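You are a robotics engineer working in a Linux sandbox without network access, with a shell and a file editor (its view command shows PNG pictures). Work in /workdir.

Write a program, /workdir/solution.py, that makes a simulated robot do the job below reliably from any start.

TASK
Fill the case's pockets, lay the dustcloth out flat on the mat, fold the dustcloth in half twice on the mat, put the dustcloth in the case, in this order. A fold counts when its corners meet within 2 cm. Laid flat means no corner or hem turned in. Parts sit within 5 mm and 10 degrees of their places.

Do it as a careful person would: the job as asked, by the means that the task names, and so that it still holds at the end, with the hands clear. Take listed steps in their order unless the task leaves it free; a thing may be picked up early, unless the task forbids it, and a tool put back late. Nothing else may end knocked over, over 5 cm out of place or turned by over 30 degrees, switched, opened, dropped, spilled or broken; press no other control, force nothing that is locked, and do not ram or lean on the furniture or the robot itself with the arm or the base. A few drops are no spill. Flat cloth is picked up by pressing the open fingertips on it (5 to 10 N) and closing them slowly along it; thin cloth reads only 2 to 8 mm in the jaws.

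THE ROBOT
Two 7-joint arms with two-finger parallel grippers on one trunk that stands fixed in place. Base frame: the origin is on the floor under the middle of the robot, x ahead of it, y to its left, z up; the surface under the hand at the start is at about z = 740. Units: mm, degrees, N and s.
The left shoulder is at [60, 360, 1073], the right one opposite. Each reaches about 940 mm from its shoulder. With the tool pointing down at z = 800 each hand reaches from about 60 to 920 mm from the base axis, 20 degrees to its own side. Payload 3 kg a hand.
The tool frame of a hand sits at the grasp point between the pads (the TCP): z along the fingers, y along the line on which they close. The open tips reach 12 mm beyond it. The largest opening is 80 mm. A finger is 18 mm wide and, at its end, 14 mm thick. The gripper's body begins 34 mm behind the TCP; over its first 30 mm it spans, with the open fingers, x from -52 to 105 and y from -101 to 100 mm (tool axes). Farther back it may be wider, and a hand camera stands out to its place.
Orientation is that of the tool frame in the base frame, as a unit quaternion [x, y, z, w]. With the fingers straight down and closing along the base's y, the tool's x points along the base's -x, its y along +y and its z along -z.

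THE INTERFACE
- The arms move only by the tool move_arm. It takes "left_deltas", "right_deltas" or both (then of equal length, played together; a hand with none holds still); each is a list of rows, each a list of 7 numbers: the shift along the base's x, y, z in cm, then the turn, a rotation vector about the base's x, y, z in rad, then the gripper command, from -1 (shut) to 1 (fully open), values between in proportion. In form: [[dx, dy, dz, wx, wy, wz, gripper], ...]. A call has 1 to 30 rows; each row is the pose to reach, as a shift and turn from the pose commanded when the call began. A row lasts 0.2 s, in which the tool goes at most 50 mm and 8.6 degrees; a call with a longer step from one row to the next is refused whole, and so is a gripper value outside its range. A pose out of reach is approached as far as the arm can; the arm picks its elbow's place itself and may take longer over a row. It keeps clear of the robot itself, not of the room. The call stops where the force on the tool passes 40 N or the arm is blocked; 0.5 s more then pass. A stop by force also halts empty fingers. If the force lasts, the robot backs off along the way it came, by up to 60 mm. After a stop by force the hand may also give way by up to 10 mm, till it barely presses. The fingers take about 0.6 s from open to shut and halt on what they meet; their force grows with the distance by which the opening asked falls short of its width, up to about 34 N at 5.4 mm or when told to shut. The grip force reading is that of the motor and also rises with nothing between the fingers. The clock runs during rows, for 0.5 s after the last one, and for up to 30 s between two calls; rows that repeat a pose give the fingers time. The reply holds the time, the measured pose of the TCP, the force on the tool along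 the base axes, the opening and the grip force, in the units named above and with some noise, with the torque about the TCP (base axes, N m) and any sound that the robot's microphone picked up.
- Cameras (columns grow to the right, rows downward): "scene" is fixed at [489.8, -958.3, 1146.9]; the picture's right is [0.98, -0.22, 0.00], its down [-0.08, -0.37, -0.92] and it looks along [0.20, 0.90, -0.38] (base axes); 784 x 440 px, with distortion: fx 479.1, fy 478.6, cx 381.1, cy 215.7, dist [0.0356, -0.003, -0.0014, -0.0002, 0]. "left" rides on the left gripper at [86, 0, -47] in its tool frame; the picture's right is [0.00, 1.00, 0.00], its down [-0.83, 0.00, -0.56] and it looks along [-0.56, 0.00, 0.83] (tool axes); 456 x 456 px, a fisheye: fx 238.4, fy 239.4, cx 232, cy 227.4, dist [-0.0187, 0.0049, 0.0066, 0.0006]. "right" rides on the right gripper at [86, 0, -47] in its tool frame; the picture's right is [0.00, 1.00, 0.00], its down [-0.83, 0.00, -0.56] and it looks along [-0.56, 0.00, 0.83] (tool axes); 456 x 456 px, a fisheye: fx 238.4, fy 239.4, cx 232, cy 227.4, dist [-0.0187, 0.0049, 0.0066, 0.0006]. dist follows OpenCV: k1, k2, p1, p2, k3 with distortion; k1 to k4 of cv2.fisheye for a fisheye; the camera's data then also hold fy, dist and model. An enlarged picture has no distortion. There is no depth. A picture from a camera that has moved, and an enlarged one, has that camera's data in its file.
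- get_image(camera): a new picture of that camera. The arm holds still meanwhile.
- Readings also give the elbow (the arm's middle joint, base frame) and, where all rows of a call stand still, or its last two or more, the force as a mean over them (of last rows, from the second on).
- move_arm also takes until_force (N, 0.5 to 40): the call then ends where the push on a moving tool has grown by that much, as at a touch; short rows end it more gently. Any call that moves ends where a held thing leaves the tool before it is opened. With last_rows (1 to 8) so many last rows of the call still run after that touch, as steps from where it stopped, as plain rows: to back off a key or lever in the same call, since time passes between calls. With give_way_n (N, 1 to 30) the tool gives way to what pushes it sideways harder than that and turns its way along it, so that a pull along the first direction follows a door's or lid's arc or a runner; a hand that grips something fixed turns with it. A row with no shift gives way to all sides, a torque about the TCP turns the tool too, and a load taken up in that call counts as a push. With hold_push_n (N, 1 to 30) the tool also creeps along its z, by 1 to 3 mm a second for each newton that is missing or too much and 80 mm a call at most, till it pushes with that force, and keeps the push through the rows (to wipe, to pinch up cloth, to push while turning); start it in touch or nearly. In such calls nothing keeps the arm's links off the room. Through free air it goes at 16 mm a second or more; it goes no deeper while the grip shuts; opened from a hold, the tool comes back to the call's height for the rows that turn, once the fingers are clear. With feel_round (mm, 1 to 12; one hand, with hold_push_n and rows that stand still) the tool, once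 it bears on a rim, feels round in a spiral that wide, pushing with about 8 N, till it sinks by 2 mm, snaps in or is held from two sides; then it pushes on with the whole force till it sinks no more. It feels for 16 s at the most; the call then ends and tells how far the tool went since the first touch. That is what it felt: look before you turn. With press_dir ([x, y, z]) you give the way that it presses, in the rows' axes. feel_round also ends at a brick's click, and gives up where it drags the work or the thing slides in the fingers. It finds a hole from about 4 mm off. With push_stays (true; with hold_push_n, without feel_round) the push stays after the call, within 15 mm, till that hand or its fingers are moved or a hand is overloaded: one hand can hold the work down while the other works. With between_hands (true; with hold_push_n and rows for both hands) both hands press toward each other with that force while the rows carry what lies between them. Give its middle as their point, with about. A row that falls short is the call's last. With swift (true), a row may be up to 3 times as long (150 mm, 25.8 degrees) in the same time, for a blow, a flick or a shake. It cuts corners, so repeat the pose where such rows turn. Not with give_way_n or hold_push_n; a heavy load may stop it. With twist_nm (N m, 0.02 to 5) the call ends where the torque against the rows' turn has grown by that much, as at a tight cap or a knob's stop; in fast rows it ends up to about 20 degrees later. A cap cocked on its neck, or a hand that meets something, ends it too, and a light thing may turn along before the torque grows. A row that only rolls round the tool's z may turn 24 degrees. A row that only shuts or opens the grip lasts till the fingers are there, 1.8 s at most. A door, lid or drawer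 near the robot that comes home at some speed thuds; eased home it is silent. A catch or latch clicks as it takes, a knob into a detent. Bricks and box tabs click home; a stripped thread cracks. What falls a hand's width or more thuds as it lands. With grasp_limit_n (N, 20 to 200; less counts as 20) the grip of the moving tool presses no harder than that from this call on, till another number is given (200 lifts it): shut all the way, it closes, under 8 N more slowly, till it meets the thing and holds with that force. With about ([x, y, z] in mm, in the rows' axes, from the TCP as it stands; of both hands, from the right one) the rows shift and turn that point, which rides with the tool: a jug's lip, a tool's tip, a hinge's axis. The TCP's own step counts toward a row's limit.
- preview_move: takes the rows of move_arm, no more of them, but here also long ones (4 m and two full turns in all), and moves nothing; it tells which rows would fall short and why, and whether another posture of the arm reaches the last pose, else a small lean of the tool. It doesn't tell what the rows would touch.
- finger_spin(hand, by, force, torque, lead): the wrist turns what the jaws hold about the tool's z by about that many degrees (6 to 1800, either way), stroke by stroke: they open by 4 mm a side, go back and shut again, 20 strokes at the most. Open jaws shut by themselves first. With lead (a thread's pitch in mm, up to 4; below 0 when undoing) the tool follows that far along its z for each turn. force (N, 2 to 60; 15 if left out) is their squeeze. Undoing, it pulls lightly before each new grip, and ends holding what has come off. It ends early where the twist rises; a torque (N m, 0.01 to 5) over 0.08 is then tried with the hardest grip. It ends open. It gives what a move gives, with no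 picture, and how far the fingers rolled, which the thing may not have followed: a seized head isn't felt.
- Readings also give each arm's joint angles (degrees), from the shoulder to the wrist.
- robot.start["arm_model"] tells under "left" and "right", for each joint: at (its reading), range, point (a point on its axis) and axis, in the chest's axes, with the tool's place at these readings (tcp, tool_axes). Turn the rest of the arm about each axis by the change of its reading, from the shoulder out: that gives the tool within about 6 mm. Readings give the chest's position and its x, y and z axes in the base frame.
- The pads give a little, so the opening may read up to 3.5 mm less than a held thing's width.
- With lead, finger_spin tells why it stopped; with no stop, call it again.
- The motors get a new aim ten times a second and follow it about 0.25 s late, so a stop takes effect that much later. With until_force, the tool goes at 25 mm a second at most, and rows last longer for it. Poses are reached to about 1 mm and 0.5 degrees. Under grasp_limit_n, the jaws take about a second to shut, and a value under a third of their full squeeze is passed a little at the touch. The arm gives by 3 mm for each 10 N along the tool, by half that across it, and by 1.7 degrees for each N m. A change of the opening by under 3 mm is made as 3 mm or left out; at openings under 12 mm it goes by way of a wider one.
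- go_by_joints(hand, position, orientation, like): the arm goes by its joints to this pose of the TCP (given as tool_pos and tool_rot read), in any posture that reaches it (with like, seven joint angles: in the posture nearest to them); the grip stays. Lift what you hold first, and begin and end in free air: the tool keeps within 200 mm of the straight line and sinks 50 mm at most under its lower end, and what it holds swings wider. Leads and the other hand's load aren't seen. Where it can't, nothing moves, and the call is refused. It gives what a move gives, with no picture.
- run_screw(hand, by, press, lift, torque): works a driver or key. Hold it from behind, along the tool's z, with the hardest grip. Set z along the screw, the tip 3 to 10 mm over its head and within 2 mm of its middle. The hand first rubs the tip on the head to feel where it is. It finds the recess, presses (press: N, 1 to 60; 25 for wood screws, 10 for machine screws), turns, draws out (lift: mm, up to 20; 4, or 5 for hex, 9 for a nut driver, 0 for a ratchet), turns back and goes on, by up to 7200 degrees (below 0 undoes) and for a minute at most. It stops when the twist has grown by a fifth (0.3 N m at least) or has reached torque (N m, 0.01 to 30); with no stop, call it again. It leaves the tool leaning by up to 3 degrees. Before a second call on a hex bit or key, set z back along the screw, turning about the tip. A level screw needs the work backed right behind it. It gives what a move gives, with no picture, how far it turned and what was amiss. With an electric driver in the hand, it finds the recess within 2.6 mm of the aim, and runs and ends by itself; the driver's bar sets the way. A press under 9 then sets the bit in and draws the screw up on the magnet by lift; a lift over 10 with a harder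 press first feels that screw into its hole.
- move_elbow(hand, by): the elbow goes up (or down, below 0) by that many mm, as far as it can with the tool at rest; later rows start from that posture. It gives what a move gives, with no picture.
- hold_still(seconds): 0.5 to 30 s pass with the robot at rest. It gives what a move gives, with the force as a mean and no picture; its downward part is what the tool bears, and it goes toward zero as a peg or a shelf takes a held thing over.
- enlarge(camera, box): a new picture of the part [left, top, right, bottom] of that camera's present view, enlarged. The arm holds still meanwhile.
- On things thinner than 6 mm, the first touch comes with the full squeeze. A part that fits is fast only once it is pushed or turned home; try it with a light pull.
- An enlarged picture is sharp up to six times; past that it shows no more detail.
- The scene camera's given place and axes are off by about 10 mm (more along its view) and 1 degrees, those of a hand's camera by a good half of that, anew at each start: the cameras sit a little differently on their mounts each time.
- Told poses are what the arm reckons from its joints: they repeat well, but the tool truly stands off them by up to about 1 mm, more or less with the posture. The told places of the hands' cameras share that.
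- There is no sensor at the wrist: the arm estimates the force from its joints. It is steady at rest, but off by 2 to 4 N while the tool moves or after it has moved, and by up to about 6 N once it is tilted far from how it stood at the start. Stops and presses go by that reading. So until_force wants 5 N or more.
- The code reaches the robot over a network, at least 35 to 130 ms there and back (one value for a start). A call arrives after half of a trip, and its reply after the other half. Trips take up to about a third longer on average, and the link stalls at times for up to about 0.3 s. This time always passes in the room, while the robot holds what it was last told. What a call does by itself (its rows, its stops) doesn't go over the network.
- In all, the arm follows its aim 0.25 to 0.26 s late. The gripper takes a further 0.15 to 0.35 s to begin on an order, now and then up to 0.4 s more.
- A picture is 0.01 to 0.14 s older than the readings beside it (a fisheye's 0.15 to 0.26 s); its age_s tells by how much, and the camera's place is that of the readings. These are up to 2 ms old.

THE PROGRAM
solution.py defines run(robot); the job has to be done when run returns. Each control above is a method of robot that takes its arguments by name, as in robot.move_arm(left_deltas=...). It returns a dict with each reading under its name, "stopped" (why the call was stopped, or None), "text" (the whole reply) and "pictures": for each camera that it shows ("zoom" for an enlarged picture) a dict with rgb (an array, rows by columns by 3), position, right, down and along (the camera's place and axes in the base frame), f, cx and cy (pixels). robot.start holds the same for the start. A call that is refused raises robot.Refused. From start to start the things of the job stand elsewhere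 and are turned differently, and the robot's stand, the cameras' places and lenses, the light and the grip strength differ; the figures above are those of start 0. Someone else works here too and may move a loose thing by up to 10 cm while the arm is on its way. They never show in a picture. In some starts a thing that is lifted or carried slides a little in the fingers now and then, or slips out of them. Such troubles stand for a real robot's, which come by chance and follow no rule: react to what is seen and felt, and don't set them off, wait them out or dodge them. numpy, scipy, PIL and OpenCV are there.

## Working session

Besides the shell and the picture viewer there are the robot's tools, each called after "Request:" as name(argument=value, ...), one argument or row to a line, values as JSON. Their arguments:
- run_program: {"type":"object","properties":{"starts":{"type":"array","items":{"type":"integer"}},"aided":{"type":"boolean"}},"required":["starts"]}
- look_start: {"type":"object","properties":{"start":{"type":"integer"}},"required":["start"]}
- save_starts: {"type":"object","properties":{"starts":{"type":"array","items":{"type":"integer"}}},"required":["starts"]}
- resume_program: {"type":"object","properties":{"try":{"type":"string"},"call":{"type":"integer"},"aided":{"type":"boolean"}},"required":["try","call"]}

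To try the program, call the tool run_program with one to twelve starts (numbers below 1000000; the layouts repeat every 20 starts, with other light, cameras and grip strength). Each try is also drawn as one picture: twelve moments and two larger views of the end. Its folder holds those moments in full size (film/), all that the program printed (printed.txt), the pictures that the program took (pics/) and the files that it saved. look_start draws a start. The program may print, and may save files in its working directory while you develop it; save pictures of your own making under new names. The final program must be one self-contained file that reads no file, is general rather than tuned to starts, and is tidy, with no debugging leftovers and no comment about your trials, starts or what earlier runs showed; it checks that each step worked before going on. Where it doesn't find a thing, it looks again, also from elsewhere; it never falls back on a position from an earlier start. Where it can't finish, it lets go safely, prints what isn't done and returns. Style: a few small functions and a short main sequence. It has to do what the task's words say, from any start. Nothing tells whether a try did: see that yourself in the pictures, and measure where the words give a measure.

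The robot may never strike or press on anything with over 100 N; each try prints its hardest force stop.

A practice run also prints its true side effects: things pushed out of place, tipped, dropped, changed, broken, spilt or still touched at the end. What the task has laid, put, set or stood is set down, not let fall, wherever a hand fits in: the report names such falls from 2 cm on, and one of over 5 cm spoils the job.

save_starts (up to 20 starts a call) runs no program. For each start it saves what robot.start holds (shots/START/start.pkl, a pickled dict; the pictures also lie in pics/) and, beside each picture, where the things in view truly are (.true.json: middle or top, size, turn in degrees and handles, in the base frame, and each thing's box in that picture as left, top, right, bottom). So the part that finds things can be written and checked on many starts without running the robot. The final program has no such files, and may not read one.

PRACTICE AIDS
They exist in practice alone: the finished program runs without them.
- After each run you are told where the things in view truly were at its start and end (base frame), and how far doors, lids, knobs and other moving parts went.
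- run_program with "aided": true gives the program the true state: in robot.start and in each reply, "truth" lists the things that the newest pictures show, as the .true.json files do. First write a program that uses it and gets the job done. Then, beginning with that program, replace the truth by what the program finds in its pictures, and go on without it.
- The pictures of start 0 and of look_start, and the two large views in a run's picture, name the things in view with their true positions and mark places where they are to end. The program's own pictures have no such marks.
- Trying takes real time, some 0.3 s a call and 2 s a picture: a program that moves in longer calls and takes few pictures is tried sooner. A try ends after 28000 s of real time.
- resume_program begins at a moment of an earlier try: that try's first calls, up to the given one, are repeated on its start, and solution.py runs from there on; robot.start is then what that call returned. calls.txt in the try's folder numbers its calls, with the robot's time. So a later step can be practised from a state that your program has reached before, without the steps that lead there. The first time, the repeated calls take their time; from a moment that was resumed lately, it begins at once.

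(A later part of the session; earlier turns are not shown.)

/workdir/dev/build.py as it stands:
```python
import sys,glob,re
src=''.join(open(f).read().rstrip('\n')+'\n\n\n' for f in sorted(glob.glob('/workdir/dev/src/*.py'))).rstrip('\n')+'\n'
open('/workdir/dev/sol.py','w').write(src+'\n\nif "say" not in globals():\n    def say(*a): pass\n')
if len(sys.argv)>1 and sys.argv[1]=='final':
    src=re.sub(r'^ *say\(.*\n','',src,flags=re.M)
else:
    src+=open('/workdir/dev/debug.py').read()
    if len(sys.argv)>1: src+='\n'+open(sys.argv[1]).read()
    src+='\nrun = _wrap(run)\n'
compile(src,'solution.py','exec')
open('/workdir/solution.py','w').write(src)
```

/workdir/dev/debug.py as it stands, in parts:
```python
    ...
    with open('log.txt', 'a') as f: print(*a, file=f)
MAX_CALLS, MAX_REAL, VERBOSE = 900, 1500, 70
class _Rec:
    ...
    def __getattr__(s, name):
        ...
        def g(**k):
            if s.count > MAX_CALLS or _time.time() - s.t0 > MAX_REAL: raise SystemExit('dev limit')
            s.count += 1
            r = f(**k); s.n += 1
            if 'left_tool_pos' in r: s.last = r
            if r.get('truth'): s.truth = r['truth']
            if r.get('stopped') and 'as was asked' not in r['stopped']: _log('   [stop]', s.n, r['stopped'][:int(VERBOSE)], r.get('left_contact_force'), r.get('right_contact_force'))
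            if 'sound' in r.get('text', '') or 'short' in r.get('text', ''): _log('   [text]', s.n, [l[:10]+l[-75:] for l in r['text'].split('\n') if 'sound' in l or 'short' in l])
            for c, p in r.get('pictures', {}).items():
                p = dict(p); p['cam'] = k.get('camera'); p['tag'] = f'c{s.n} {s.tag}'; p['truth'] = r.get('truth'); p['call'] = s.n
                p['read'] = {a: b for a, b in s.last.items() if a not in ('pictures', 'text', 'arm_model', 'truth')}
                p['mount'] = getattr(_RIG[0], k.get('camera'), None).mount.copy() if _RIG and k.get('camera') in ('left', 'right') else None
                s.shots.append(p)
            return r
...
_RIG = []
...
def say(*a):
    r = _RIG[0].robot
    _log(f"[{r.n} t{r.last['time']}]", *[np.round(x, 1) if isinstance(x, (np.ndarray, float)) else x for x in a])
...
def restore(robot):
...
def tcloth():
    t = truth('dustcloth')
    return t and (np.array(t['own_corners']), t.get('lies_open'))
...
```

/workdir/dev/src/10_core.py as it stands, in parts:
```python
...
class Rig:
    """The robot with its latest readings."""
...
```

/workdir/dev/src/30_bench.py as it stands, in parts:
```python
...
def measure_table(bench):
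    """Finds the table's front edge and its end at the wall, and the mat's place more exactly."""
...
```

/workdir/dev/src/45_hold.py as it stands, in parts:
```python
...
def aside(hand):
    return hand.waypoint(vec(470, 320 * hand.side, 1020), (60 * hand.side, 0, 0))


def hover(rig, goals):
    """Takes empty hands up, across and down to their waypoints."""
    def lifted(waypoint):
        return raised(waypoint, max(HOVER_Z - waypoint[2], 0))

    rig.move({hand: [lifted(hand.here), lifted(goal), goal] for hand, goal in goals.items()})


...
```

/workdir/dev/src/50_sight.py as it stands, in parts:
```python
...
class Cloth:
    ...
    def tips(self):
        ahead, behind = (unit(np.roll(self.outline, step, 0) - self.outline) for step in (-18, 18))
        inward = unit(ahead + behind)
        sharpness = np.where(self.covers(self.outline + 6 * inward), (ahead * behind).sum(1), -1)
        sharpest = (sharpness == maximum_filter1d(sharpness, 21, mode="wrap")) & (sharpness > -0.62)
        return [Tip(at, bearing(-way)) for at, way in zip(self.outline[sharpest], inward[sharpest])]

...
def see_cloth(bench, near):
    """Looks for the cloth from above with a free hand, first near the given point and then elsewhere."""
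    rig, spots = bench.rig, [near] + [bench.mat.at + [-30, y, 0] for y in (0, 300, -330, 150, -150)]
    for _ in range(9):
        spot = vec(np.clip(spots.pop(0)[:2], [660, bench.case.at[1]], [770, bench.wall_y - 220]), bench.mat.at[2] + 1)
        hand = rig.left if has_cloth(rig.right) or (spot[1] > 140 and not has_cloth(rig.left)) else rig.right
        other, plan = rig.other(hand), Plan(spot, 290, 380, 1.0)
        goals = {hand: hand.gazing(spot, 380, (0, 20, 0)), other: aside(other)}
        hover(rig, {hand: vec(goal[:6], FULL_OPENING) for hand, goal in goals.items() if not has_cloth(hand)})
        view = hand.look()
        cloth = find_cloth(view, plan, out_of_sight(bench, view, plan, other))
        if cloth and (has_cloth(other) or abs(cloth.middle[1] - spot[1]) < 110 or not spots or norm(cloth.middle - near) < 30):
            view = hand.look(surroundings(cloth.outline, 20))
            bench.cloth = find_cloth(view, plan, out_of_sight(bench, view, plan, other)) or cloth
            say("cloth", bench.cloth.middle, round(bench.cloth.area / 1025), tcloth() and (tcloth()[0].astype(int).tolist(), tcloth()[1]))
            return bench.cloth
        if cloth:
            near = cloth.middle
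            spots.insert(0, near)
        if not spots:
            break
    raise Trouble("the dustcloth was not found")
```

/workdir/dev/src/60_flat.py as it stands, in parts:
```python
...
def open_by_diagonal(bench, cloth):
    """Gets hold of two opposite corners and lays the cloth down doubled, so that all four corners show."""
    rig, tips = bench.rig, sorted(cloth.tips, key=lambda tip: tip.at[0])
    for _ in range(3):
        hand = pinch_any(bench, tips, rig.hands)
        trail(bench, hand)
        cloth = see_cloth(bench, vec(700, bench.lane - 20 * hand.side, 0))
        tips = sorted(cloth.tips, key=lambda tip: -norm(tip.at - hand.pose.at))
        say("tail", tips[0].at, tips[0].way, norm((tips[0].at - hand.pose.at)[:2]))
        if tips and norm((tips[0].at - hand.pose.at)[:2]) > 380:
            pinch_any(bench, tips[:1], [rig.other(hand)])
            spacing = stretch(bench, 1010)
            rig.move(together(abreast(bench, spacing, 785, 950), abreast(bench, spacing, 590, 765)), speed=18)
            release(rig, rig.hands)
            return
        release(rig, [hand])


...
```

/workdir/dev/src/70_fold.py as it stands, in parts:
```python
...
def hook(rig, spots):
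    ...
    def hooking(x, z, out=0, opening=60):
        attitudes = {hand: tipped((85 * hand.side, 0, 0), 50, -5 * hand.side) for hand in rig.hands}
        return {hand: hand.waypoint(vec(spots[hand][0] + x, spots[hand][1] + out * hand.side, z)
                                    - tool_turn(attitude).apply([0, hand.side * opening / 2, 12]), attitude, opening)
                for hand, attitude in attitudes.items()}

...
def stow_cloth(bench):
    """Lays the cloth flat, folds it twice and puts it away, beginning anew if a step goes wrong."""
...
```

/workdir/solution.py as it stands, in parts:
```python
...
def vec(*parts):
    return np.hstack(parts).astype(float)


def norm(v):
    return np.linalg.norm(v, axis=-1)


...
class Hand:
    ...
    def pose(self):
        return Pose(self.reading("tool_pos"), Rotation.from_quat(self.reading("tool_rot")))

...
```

```bash
cd /workdir; diff <(cat dev/xp.py) dev/x3.py | head -40; ls runs | tail -30; ls runs/091_start4; grep -n "def run" -A40 runs/091_start4/solution.py 2>/dev/null | tail -60; cat dev/multi.py dev/last.sh dev/sheet.py
```

```text
215a216,221
> def run(robot):
>     bench=restore(robot); rig=bench.rig; L,R=rig.hands; v=variant(); say('VAR',v)
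>     R.go(vec(657,-14,900),(-90,0,0))
>     y=(25,35,45)[v]
>     bite2(R,vec(657,y,0),0,-90,50,30,tilt=0,push=22)
>     stow(R,0,-90,604+69-y)
078_start4
079_start4
080_start4
081_start4
082_start4
083_start4
084_start4
085_start4
086_start4
087_start4
088_start4
089_start4
090_start4
091_start4
092_start4
093_start4
094_start4
095_start4
096_start4
097_start4
098_start4
099_start4
100_start4
101_start4
102_start4
103_start4
104_start4
105_start4
106_start4
107_start4
calls.txt
cpx_524.pkl
film
film.png
log.txt
pics
printed.txt
shots.pkl
solution.py
927-            _pk.dump(rec.shots, open('shots.pkl', 'wb')); _log('real', round(_time.time() - t0), 'cpu', round(_time.process_time()))
928-    return run
929-import glob as _glob
930-def checkpoint(bench, name='cp', **extra):
931-    rig = bench.rig; rig.rest(0.5); r = rig.robot
932-    state = dict(time=r.last['time'], pos=vec(r.last['left_tool_pos'], r.last['right_tool_pos']), call=r.n, lens={c: dict(p) for c, p in r.start['pictures'].items()},
933-                 hands={h.name: (h.mount, h.grey, h.opening) for h in rig.hands}, mat=(bench.mat.at, bench.mat.rot.as_quat()), case=(bench.case.at, bench.case.rot.as_quat()),
934-                 parts={p.name: (q.at, q.rot.as_quat()) for p, q in bench.parts.items()}, extra=extra)
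935-    _pk.dump(state, open(f'{name}_{r.n}.pkl', 'wb')); say('CHECKPOINT', name, r.n)
936-def restore(robot):
937-    best = None
938-    for f in _glob.glob('/workdir/runs/*/cp*.pkl'):
939-        s = _pk.load(open(f, 'rb'))
940-        d = abs(s['time'] - robot.start['time']) + norm(s['pos'] - vec(robot.start['left_tool_pos'], robot.start['right_tool_pos']))
941-        if best is None or d < best[0]: best = d, s, f
942-    d, s, f = best; _log('restored', f, d)
943-    robot.start = dict(robot.start, pictures=s['lens']); robot.n = s['call']
944-    bench = Bench(Rig(robot)); P = lambda a: Pose(a[0], Rotation.from_quat(a[1]))
945-    for h in bench.rig.hands: h.mount, h.grey, h.opening = s['hands'][h.name]
946-    bench.mat, bench.case = P(s['mat']), P(s['case'])
947-    bench.parts = {p: P(s['parts'][p.name]) for p in PARTS if p.name in s['parts']}
948-    bench.extra = s['extra']
949-    return bench
950-def tcloth():
951-    t = truth('dustcloth')
952-    return t and (np.array(t['own_corners']), t.get('lies_open'))
953-def scene():
954-    _RIG[0].robot.get_image(camera='scene')
955-
956-MAX_CALLS, MAX_REAL = 200, 700
957-def tipped(attitude, angle, way=0.0):
958-    return attitude_of(Rotation.from_rotvec(np.radians(angle)*heading(way-90.0))*tool_turn(attitude))
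959-def tip_wp(hand, point, attitude, opening, floor=742):
960-    rot=tool_turn(attitude); tip=rot.apply([0,0,12]); low=rot.apply(lattice([-9,9],[-opening/2-14,opening/2+14],[12]))[:,2].min()
961-    return hand.waypoint(vec(point[:2]-tip[:2],floor+0.6-low),attitude,opening)
962-def pinch(hand, point, attitude, opening=30, press=2.0, rows=10, push=7, floor=742, last=0):
963-    rig=hand.rig; h=hand
--
1142:def run(robot):
1143-    bench=restore(robot); rig=bench.rig; L,R=rig.hands
1144-    c,o,near,far=ends(); ys={L:near[1]-14,R:-98+15}; T=50; YAW=5
1145-    J=lambda: say(L.reading('joint angles'),L.reading('elbow'),R.reading('joint angles'),R.reading('elbow'))
1146-    rig.move({h:[h.waypoint(vec(500,ys[h]+150*h.side,900),(90*h.side,0,0))] for h in rig.hands})
1147-    H=lambda x,z,op=60,t=T,out=0: {h:hook_wp(h,vec(x,ys[h]+out*h.side,z),t,op,float(-YAW*h.side)) for h in rig.hands}
1148-    rig.move(chain(rig,H(490,790,out=100),H(480,712,out=30)),speed=30); J()
1149-    rig.move(chain(rig,H(500,708),H(523,708),H(523,722)),speed=10); L.look(); R.look()
1150-    rig.move(chain(rig,H(524,743)),speed=5); L.look(); R.look()
1151-    rig.move(chain(rig,*[H(524,743,o) for o in (50,40,30,20,10,0,0,0)])); say('width',L.reading('width'),R.reading('width'),tc(),gaps()); L.look(); R.look(); J()
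1152-    checkpoint(bench,'cpx',far=far,ys=(ys[L],ys[R]))
1153-    x0=tips(L)[0]; xe=2*far[0]-291-x0-6; say(x0,xe)
1154-    def F(s,z,t): return {h:at_tip(h,vec(x0+s*(xe-x0),ys[h],z),tipped(tipped((90*h.side,0,0),t,0),YAW*np.sin(np.radians(T)),-90*h.side)) for h in rig.hands}
1155-    ws=F(0.03,775,48),F(0.2,825,35),F(0.45,850,15),F(0.7,825,0),F(0.9,782,-8),F(1,762,-8)
1156-    say(pv(chain(rig,*ws)))
1157-    rig.move(chain(rig,*ws[:3]),speed=12,spin=4); say(tc()); side((200,100,500,350)); J()
1158-    rig.move(chain(rig,*ws[3:]),speed=10,spin=4); say(tc(),gaps()); side((200,100,500,350)); R.look()
1159-    rig.move({h:[h.toward(opening=20)]*3+[h.toward(h.pose.at+[4,0,35],opening=20),h.toward(h.pose.at+[-10,30*h.side,90],opening=20)] for h in rig.hands},speed=8)
1160-    rig.move({L:[L.waypoint(vec(500,300,950),(90,0,0))]})
1161-    top(rig); say('FOLD2',gaps()); side((200,100,500,350)); checkpoint(bench,'cpx')
1162-
1163-run = _wrap(run)
import sys,pickle,glob,os; sys.path.insert(0,'/workdir/dev')
from sheet import sheet
os.system('rm -f /tmp/a.png')
ims=[];lab=[]
for d in sorted(glob.glob('/workdir/runs/*'))[-int(sys.argv[1]):]:
    print(d); os.system(f'head -40 {d}/log.txt | cut -c1-220')
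    S=pickle.load(open(d+'/shots.pkl','rb'))
    for i in (eval(sys.argv[2]) if sys.argv[2]!='all' else range(len(S))):
        if -len(S)<=i<len(S): ims.append(S[i]['rgb']); lab.append(d[14:]+' '+S[i]['tag'])
sheet(ims,'/tmp/a.png',int(sys.argv[3]),int(sys.argv[4]),lab)
#!/bin/bash
# usage: last.sh "[idx]" cols size  -> log of the newest run and contact sheet /tmp/a.png
cd /workdir; d=$(ls -d runs/* | tail -1); echo $d; head -${N:-60} $d/log.txt | cut -c1-240; rm -f /tmp/a.png; [ -n "$1" ] && python3 dev/sheet.py $d/shots.pkl "$1" ${2:-4} ${3:-400}; true
import sys,pickle,numpy as np,cv2
def sheet(ims,out,cols=3,size=None,labels=None):
    if size: ims=[cv2.resize(i,(int(i.shape[1]*size/i.shape[0]),size),interpolation=cv2.INTER_AREA) for i in ims]
    if size: ims=[i[:,max(0,(i.shape[1]-size)//2):][:,:size] for i in ims]
    h=max(i.shape[0] for i in ims); w=max(i.shape[1] for i in ims)
    rows=(len(ims)+cols-1)//cols
    W=np.zeros((rows*h,cols*w,3),np.uint8)
    for k,i in enumerate(ims):
        if i.ndim==2: i=np.dstack([i]*3)
        i=np.ascontiguousarray(i).astype(np.uint8)
        if labels: cv2.putText(i,str(labels[k]),(3,14),cv2.FONT_HERSHEY_SIMPLEX,0.5,(255,0,255),1,cv2.LINE_AA)
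        W[k//cols*h:k//cols*h+i.shape[0],k%cols*w:k%cols*w+i.shape[1]]=i
    cv2.imwrite(out,W[...,::-1])
if __name__=='__main__':
    S=pickle.load(open(sys.argv[1],'rb'))
    idx=eval(sys.argv[2]) if len(sys.argv)>2 and sys.argv[2]!='all' else range(len(S))
    sheet([S[i]['rgb'] for i in idx],'/tmp/a.png',int(sys.argv[3]) if len(sys.argv)>3 else 3,int(sys.argv[4]) if len(sys.argv)>4 else None,[f"{i} {S[i].get('tag','')}" for i in idx])
```

```bash
cd /workdir
python3 - <<'E'
import re
p='dev/src/70_fold.py'; s=open(p).read()
s=s.replace("[0, hand.side * opening / 2, 12]","[0, -hand.side * opening / 2, 12]"); open(p,'w').write(s)
p='dev/src/60_flat.py'; s=open(p).read()
s=s.replace('''say("tail", tips[0].at, tips[0].way, norm((tips[0].at - hand.pose.at)[:2]))''','''say("tail", *[vec(tip.at[:2], tip.way, norm((tip.at - hand.pose.at)[:2])) for tip in tips[:2]])'''); open(p,'w').write(s)
p='dev/debug.py'; s=open(p).read()
s=s.replace("extra=extra)\n","extra=extra, table=(bench.edge_x, bench.wall_y))\n")
s=s.replace("bench.extra = s['extra']","bench.extra = s['extra']; bench.edge_x, bench.wall_y = s.get('table', (530, bench.mat.at[1] + 565))")
s=s.replace("900, 1500, 70","1400, 3600, 70")
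s+='''
def tgaps():
    t = tcloth()
    if t: return [round(float(norm(t[0][i] - t[0][j]))) for i, j in combinations(range(4), 2)]
'''
open(p,'w').write(s)
p='dev/build.py'; s=open(p).read()
s=s.replace("r'^ *say\\(.*\\n'","r'^ *(say|checkpoint)\\(.*\\n'"); open(p,'w').write(s)
p='dev/src/50_sight.py'; s=open(p).read()
s=s.replace("tcloth() and (tcloth()[0].astype(int).tolist(), tcloth()[1]))","tcloth() and (tcloth()[0].astype(int).tolist(), tcloth()[1], tgaps()))"); open(p,'w').write(s)
E
cat dev/build.py | grep re.sub
cat > dev/x4.py <<'E'
MAX_REAL=1200
def run(robot):
    bench=restore(robot); rig=bench.rig
    hover(rig,{h:aside(h) for h in rig.hands})
    measure_table(bench)
    stow_cloth(bench)
E
python3 dev/build.py dev/x4.py; python3 -m pyflakes solution.py 2>/dev/null | head; tail -3 runs/092_start4/calls.txt; ls runs/092_start4/*.pkl
```

```text
    src=re.sub(r'^ *(say|checkpoint)\(.*\n','',src,flags=re.M)
543 943.8 s hold_still
544 943.8 s get_image
545 945.1 s move_arm
runs/092_start4/cpx_537.pkl
runs/092_start4/shots.pkl
```

Request:
resume_program(
  try="092_start4",
  call=537,
  aided=true,
)

```text
start 4: the program crashed; ended at 1093 s after 65 calls; force stops 0; side effects: none; picture: runs/108_start4/film.png
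truly, at the start (base frame, mm): grease pot middle [625.0, 47.0, 763.0], turned 94.0 degrees; thread lock bottle middle [718.0, 119.0, 782.0], turned 86.0 degrees; tape roll middle [808.0, -160.0, 754.0], turned -58.0 degrees; wax stick middle [802.0, 55.0, 773.0], turned -166.0 degrees; bit box middle [664.0, -173.0, 756.0], turned 96.0 degrees; short screwdriver middle [761.0, -34.0, 756.0], turned -142.0 degrees; dustcloth middle [804.0, 258.0, 764.0], its own corners [[733.0, 298.0, 741.0], [778.0, 188.0, 740.0], [819.0, 167.0, 741.0], [877.0, 369.0, 743.0]], 24% lying open; mat top [745.0, -50.0, 742.0], turned -90.0 degrees; case top [676.0, -410.0, 744.0], turned -90.0 degrees
truly, at the end (base frame, mm): grease pot middle [888.0, -325.0, 793.0], turned 45.0 degrees; thread lock bottle middle [894.0, -399.0, 812.0], turned 52.0 degrees; tape roll middle [814.0, -332.0, 784.0], turned -87.0 degrees; wax stick middle [814.0, -404.0, 803.0], turned 169.0 degrees; bit box middle [812.0, -482.0, 786.0], turned 90.0 degrees; short screwdriver middle [891.0, -480.0, 794.0], turned 135.0 degrees; dustcloth middle [662.0, 125.0, 754.0], its own corners [[581.0, 24.0, 743.0], [656.0, 333.0, 741.0], [591.0, 85.0, 760.0], [636.0, 6.0, 742.0]], 36% lying open; mat top [745.0, -50.0, 742.0], turned -90.0 degrees; case top [676.0, -410.0, 744.0], turned -90.0 degrees
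Traceback (most recent call last):
  File "solution.py", line 1557, in run
    try: fn(rec)
         ~~^^^^^
  File "solution.py", line 1597, in run
    stow_cloth(bench)
    ~~~~~~~~~~^^^^^^^
  File "solution.py", line 1502, in stow_cloth
    pose = lay_flat(bench)
  File "solution.py", line 1331, in lay_flat
    cloth = see_cloth(bench, bench.cloth.middle if bench.cloth else bench.mat.at + [-30, 300, 0])
  File "solution.py", line 1172, in see_cloth
    hover(rig, {hand: vec(goal[:6], FULL_OPENING) for hand, goal in goals.items() if not has_cloth(hand)})
    ~~~~~^^^^^^^^^^^^^^^^^^^^^^^^^^^^^^^^^^^^^^^^^^^^^^^^^^^^^^^^^^^^^^^^^^^^^^^^^^^^^^^^^^^^^^^^^^^^^^^^^
  File "solution.py", line 989, in hover
    rig.move({hand: [lifted(hand.here), lifted(goal), goal] for hand, goal in goals.items()})
    ~~~~~~~~^^^^^^^^^^^^^^^^^^^^^^^^^^^^^^^^^^^^^^^^^^^^^^^^^^^^^^^^^^^^^^^^^^^^^^^^^^^^^^^^^
  File "solution.py", line 372, in move
    if not self.play(dict(zip(paths, chunk.swapaxes(0, 1))), **options):
           ~~~~~~~~~^^^^^^^^^^^^^^^^^^^^^^^^^^^^^^^^^^^^^^^^^^^^^^^^^^^
  File "solution.py", line 359, in play
    raise Mishap(stop)
<run_path>.Mishap: stopped in row 9 (left hand): the arm was blocked (forearm on something outside); the commanded pose is now the measured one
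```

```bash
cd /workdir; dev/last.sh all 4 380
```

```text
runs/108_start4
restored /workdir/runs/092_start4/cpx_537.pkl 0.17320508075684507
[542 t938.8] table [745. -50. 742.] 529.5 524.5
[549 t948.9] cloth [727.7 -14.5 743. ] 26 ([[806, 68, 753], [801, 66, 756], [801, 68, 743], [801, 69, 744]], 0.26, [6, 11, 10, 13, 12, 1])
[549 t948.9] flat? 231.1 [829.2 -73.1 743. ] 90.0 -82.5
[550 t952.8] grasp ('left', array([675.,  54., 135.,   0.]))
[555 t971.1] shut ('left', 2.3)
[563 t990.0] cloth [617.9 137.4 743. ] 36 ([[613, 6, 743], [694, 236, 741], [667, 257, 741], [580, -13, 743]], 0.34, [244, 257, 38, 34, 274, 284])
[563 t990.0] tail [ 530.4    0.6 -146.9  326.3] [671.8  -6.2 -49.6 306.4]
[565 t997.0] grasp ('left', array([ 556.,   18., -147.,    0.]))
[570 t1011.8] shut ('left', 0.0)
[574 t1021.3] shut ('left', 2.3)
[583 t1041.6] cloth [633.2 128.3 743. ] 39 ([[686, 214, 741], [626, -48, 757], [581, 22, 754], [647, 300, 764]], 0.36, [269, 219, 97, 83, 349, 286])
[583 t1041.6] tail [ 622.5  -46.  -102.1  348.1] [719.   29.9  -7.4 276.3]
[585 t1048.1] grasp ('left', array([ 629.,  -16., -122.,    0.]))
   [stop] 589 stopped in row 9 (left hand): the held thing left the tool; the comman [0.6, 0.6, 3.4] [1.4, -2.4, 2.0]
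[591 t1065.8] shut ('left', 1.7)
[600 t1087.3] cloth [664.7 125.5 743. ] 37 ([[581, 24, 743], [645, 331, 780], [591, 86, 761], [636, 6, 742]], 0.35, [316, 65, 58, 252, 327, 94])
[600 t1087.3] tail [751.5  26.5 -25.5 288.3] [ 576.    30.1 -161.3  282.6]
   [stop] 602 stopped in row 9 (left hand): the arm was blocked (forearm on somethin [0.1, -0.1, -0.3] [2.2, -3.1, -2.1]
real 210 cpu 5
```

View /tmp/a.png

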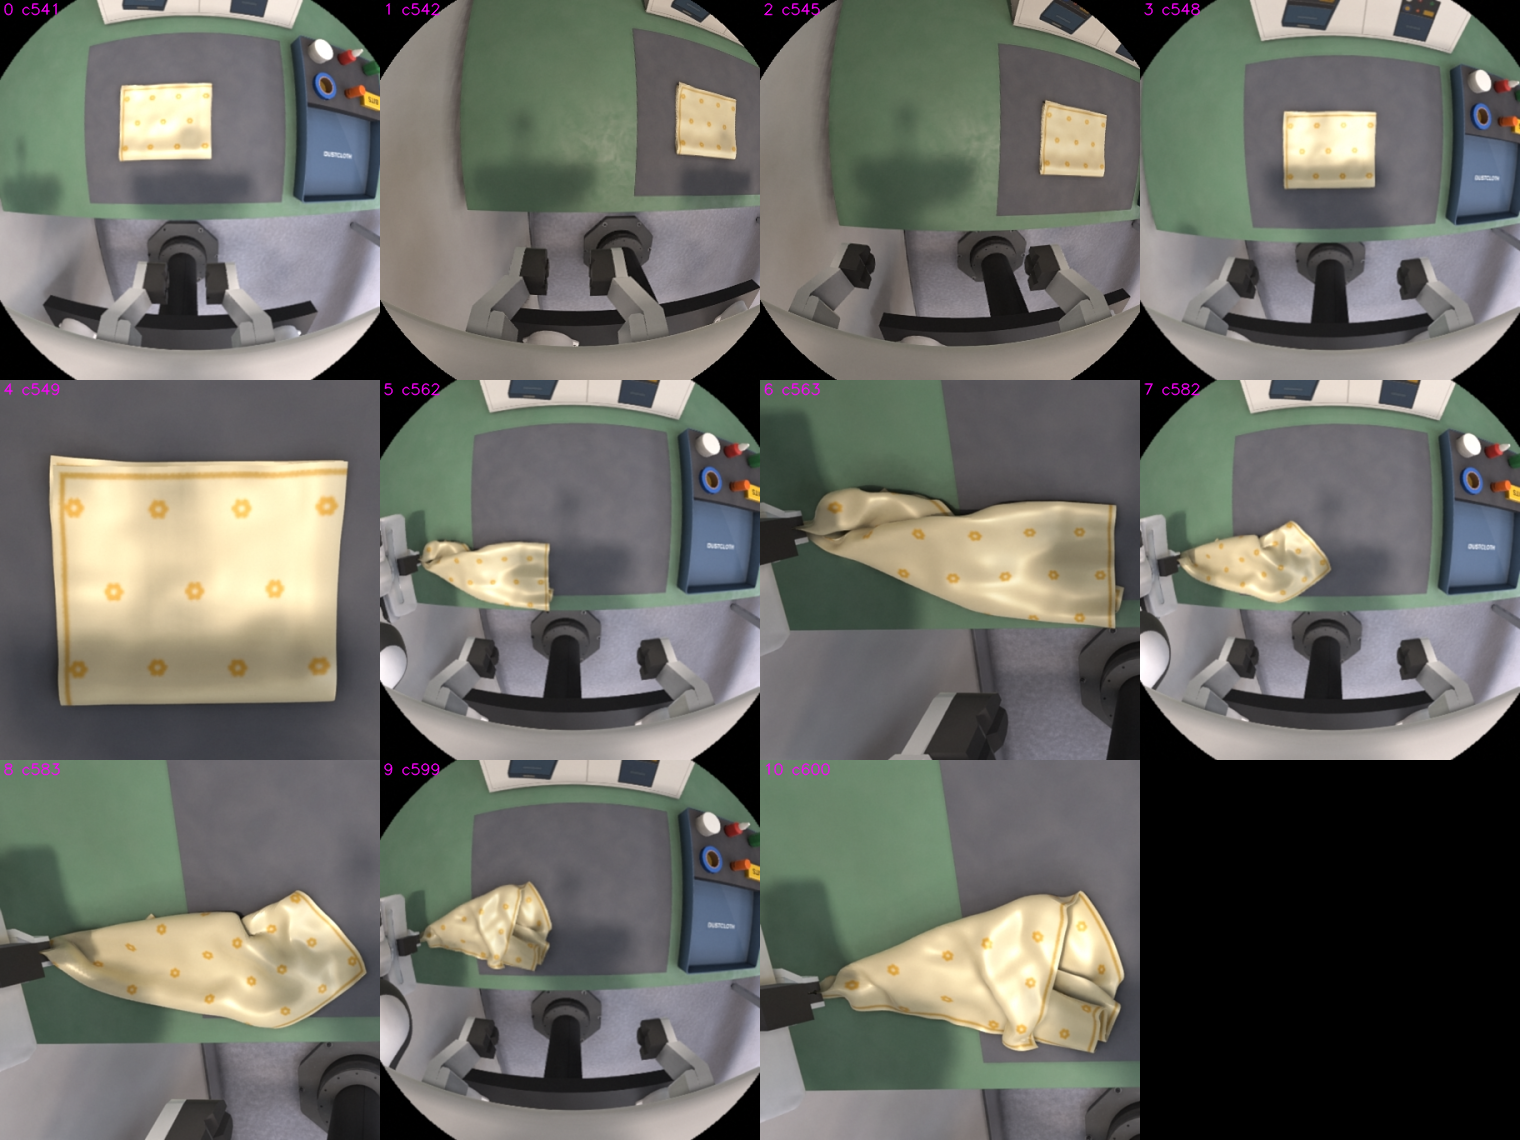

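```bash
cd /workdir; python3 - <<'E'
import pickle,numpy as np
S=pickle.load(open('runs/108_start4/shots.pkl','rb'))
for s in S:
    r=s['read']; print(s['call'],r['left_tool_pos'],r['left_elbow'],r['left_joint angles'],'|',r['right_elbow'])
s=pickle.load(open('shots/4/start.pkl','rb'))
import pprint; pprint.pprint(s['arm_model']['left'],width=200)
E
cat runs/108_start4/calls.txt | tail -66 | tr '\n' ';'
```

```text
541 [617.1, 283.3, 1046.6] [121.1, 351.2, 1393.9] [7.2, -3.8, 0.9, 133.5, -5.4, 30.5, -167.6] | [173.9, -309.1, 1375.0]
542 [617.1, 283.3, 1046.6] [121.1, 351.2, 1393.9] [7.2, -3.8, 0.9, 133.5, -5.4, 30.5, -167.6] | [173.9, -309.1, 1375.0]
545 [661.0, 250.4, 1049.5] [162.0, 341.0, 1383.0] [8.5, 3.9, 2.3, 123.4, -6.9, 33.3, -163.9] | [29.0, -358.0, 1398.0]
548 [470.4, 319.6, 1019.7] [30.1, 362.0, 1398.1] [5.4, -19.9, 0.3, 147.9, -0.3, 51.7, -114.4] | [234.0, -283.9, 1339.0]
549 [470.4, 319.6, 1019.7] [30.1, 362.0, 1398.1] [5.4, -19.9, 0.3, 147.9, -0.3, 51.7, -114.4] | [234.0, -283.9, 1339.0]
562 [660.3, 299.9, 790.0] [308.0, 342.0, 1285.1] [3.3, 34.9, 2.3, 114.4, -2.9, 30.8, -82.1] | [200.9, -300.0, 1361.1]
563 [660.3, 299.9, 790.0] [308.0, 342.0, 1285.1] [3.3, 34.9, 2.3, 114.4, -2.9, 30.8, -82.1] | [200.9, -300.0, 1361.1]
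582 [660.4, 300.0, 790.2] [301.9, 296.9, 1283.1] [18.7, 35.7, -12.6, 114.1, 14.6, 31.6, -94.3] | [201.0, -299.9, 1362.1]
583 [660.4, 300.0, 790.2] [301.9, 296.9, 1283.1] [18.7, 35.7, -12.6, 114.1, 14.6, 31.6, -94.3] | [201.0, -299.9, 1362.1]
599 [660.2, 299.9, 790.7] [296.0, 253.9, 1272.0] [32.5, 38.9, -26.5, 112.9, 29.6, 35.2, -104.0] | [201.0, -298.9, 1361.0]
600 [660.2, 299.9, 790.7] [296.0, 253.9, 1272.0] [32.5, 38.9, -26.5, 112.9, 29.6, 35.2, -104.0] | [201.0, -298.9, 1361.0]
{'at': [6.23, 6.43, 4.53, 123.19, -0.66, 50.38, 11.18],
 'axis': [[0.0, 0.0, -1.0], [0.1086, 0.9941, 0.0], [-0.1113, 0.0122, -0.9937], [0.1863, 0.9825, -0.0088], [-0.7559, 0.149, 0.6374], [0.1934, 0.9811, 0.0], [-0.0002, 0.0001, 1.0]],
 'point': [[60.0, 360.0, 0.0], [60.0, 360.0, 0.0], [95.2, 356.2, 314.0], [175.7, 340.8, 304.8], [517.8, 274.3, 123.6], [517.8, 274.3, 123.6], [604.1, 257.3, 16.6]],
 'range': [[-164.0, 164.0], [-99.0, 99.0], [-164.0, 164.0], [6.0, 174.0], [-164.0, 164.0], [-33.0, 179.0], [-209.0, 119.0]],
 'slides': [False, False, False, False, False, False, False],
 'tcp': [604.2, 257.3, -83.4],
 'tool_axes': [[-1.0, -0.0004, -0.0002], [-0.0004, 1.0, -0.0001], [0.0002, -0.0001, -1.0]]}
537 931.9 s hold_still;538 935.1 s move_arm;539 937.7 s move_arm;540 938.8 s hold_still;541 938.9 s get_image;542 939.0 s get_image;543 942.6 s move_arm;544 943.7 s hold_still;545 943.8 s get_image;546 947.8 s move_arm;547 948.9 s hold_still;548 949.0 s get_image;549 949.6 s enlarge;550 952.8 s move_arm;551 956.4 s move_arm;552 958.3 s move_arm;553 960.1 s move_arm;554 969.8 s move_arm;555 971.1 s move_arm;556 973.0 s move_arm;557 978.4 s move_arm;558 980.0 s hold_still;559 986.0 s move_arm;560 989.0 s move_arm;561 990.0 s hold_still;562 990.1 s get_image;563 990.5 s enlarge;564 994.0 s move_arm;565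 997.0 s move_arm;566 1002.0 s move_arm;567 1003.7 s move_arm;568 1005.6 s move_arm;569 1010.4 s move_arm;570 1011.8 s move_arm;571 1013.1 s move_arm;572 1015.2 s move_arm;573 1019.9 s move_arm;574 1021.3 s move_arm;575 1022.5 s move_arm;576 1026.2 s move_arm;577 1030.0 s move_arm;578 1031.6 s hold_still;579 1037.6 s move_arm;580 1040.5 s move_arm;581 1041.6 s hold_still;582 1041.6 s get_image;583 1042.0 s enlarge;584 1045.1 s move_arm;585 1048.1 s move_arm;586 1053.9 s move_arm;587 1055.8 s move_arm;588 1057.9 s move_arm;589 1061.3 s move_arm;590 1064.5 s move_arm;591 1065.8 s move_arm;592 1067.0 s move_arm;593 1071.2 s move_arm;594 1075.3 s move_arm;595 1076.9 s hold_still;596 1083.2 s move_arm;597 1086.2 s move_arm;598 1087.3 s hold_still;599 1087.3 s get_image;600 1087.7 s enlarge;601 1090.8 s move_arm;602 1093.3 s move_arm;
```

View /workdir/runs/108_start4/film.png

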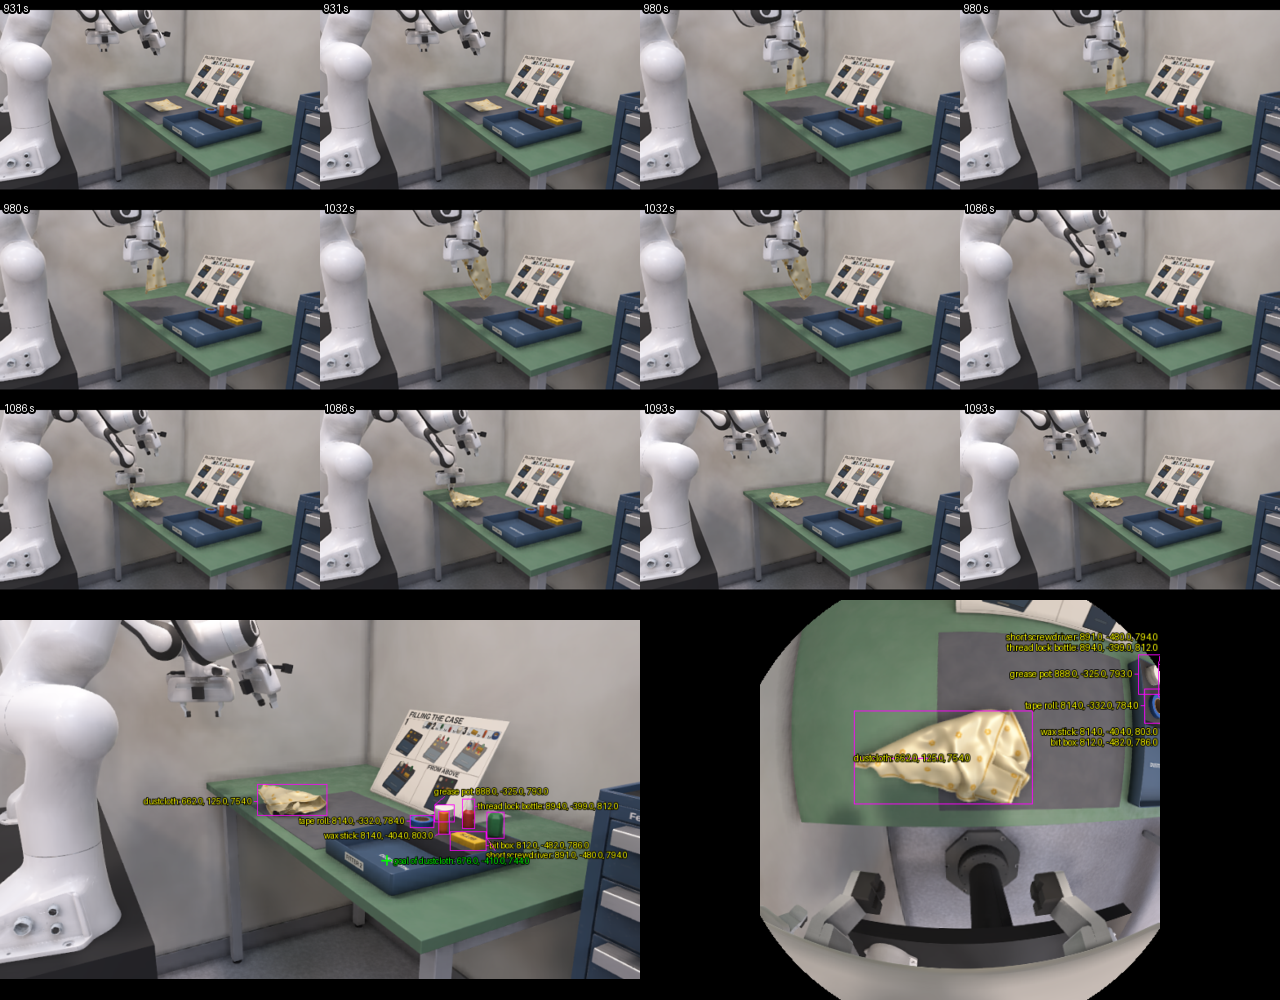

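```bash
cd /workdir; python3 - <<'E'
p='dev/debug.py'; s=open(p).read()
s=s.replace("r.get('left_contact_force'), r.get('right_contact_force'))","r.get('left_contact_force'), r.get('right_contact_force'), *([r.get(h + k) for h in ('left', 'right') for k in ('_tool_pos', '_elbow', '_joint angles')] if 'blocked' in r['stopped'] or 'limit' in r['stopped'] else []))")
open(p,'w').write(s)
E
cat > dev/x5.py <<'E'
def run(robot):
    print(robot.start['text'])
    rig=Rig.__new__(Rig); _RIG[:]=[rig]; rig.robot=robot
    r=robot.move_elbow(hand='left',by=200); print(r['text'])
    robot.get_image(camera='scene')
E
python3 dev/build.py dev/x5.py
```

```text
(no output)
```

Request:
resume_program(
  try="108_start4",
  call=602,
)

```text
start 4: the program ran to its end; ended at 1094 s after 2 calls; force stops 0; side effects: none; picture: runs/109_start4/film.png
truly, at the start (base frame, mm): grease pot middle [625.0, 47.0, 763.0], turned 94.0 degrees; thread lock bottle middle [718.0, 119.0, 782.0], turned 86.0 degrees; tape roll middle [808.0, -160.0, 754.0], turned -58.0 degrees; wax stick middle [802.0, 55.0, 773.0], turned -166.0 degrees; bit box middle [664.0, -173.0, 756.0], turned 96.0 degrees; short screwdriver middle [761.0, -34.0, 756.0], turned -142.0 degrees; dustcloth middle [804.0, 258.0, 764.0], its own corners [[733.0, 298.0, 741.0], [778.0, 188.0, 740.0], [819.0, 167.0, 741.0], [877.0, 369.0, 743.0]], 24% lying open; mat top [745.0, -50.0, 742.0], turned -90.0 degrees; case top [676.0, -410.0, 744.0], turned -90.0 degrees
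truly, at the end (base frame, mm): grease pot middle [888.0, -325.0, 793.0], turned 45.0 degrees; thread lock bottle middle [894.0, -399.0, 812.0], turned 52.0 degrees; tape roll middle [814.0, -332.0, 784.0], turned -87.0 degrees; wax stick middle [814.0, -404.0, 803.0], turned 169.0 degrees; bit box middle [812.0, -482.0, 786.0], turned 90.0 degrees; short screwdriver middle [891.0, -480.0, 794.0], turned 135.0 degrees; dustcloth middle [662.0, 125.0, 754.0], its own corners [[581.0, 24.0, 743.0], [656.0, 333.0, 741.0], [591.0, 85.0, 760.0], [636.0, 6.0, 742.0]], 36% lying open; mat top [745.0, -50.0, 742.0], turned -90.0 degrees; case top [676.0, -410.0, 744.0], turned -90.0 degrees
time: 1093.3
left_tool_pos: [479.7, 316.6, 1010.7]
left_tool_rot: [0.86, 0.51, 0.006, 0.0]
left_contact_force: [0.1, -0.1, -0.3]
left_ft_torque: [0.1, -0.08, -0.09]
left_width: 79.9
left_grasp_force: 0.0
left_joint angles: [42.4, -21.4, -36.1, 146.7, -16.5, 51.5, -100.2]
left_elbow: [53.0, 432.0, 1392.0]
right_tool_pos: [612.3, 116.8, 1049.9]
right_tool_rot: [0.985, 0.0, 0.171, 0.0]
right_contact_force: [2.2, -3.1, -2.1]
right_ft_torque: [0.13, 0.26, 0.21]
right_width: 79.9
right_grasp_force: 0.1
right_joint angles: [29.0, 27.1, 17.5, 89.4, -27.1, 53.0, -122.0]
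right_elbow: [235.1, -235.1, 1319.1]
left joints allow a turn about the tool's z of: [140.0, -230.0]
right joints allow a turn about the tool's z of: [280.0, -90.0]
the left forearm leant on something, up to 71 N
chest position: [-0.0, -0.6, 1073.0]
chest axes: [[1.0, 0.0002, -0.0001], [-0.0002, 1.0, 0.0007], [0.0001, -0.0007, 1.0]]
stops so far: 4, the hardest at 40 N
stopped in row 9 (left hand): the arm was blocked (forearm on something outside); the commanded pose is now the measured one
time: 1094.4
left_tool_pos: [480.1, 317.3, 1011.0]
left_tool_rot: [0.86, 0.51, 0.006, 0.001]
left_contact_force: [-0.3, 0.5, 0.2]
left_ft_torque: [0.0, -0.04, -0.14]
left_width: 79.9
left_grasp_force: 0.0
left_joint angles: [29.9, -19.0, -23.9, 147.0, -10.3, 50.3, -105.0]
left_elbow: [49.1, 405.2, 1396.0]
left hand out of reach, approached as far as the arm can: row 1
right_tool_pos: [612.8, 116.8, 1049.9]
right_tool_rot: [0.985, 0.0, 0.171, 0.0]
right_contact_force: [0.6, -3.3, -0.1]
right_ft_torque: [0.2, 0.13, 0.19]
right_width: 79.9
right_grasp_force: 0.0
right_joint angles: [28.9, 27.1, 17.5, 89.4, -27.1, 52.9, -122.0]
right_elbow: [235.1, -235.1, 1318.1]
the left forearm leant on something, up to 17 N
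chest position: [-0.2, -0.2, 1073.0]
chest axes: [[1.0, 0.0, 0.0001], [0.0, 1.0, 0.0001], [-0.0001, -0.0001, 1.0]]
stops so far: 4, the hardest at 40 N
```

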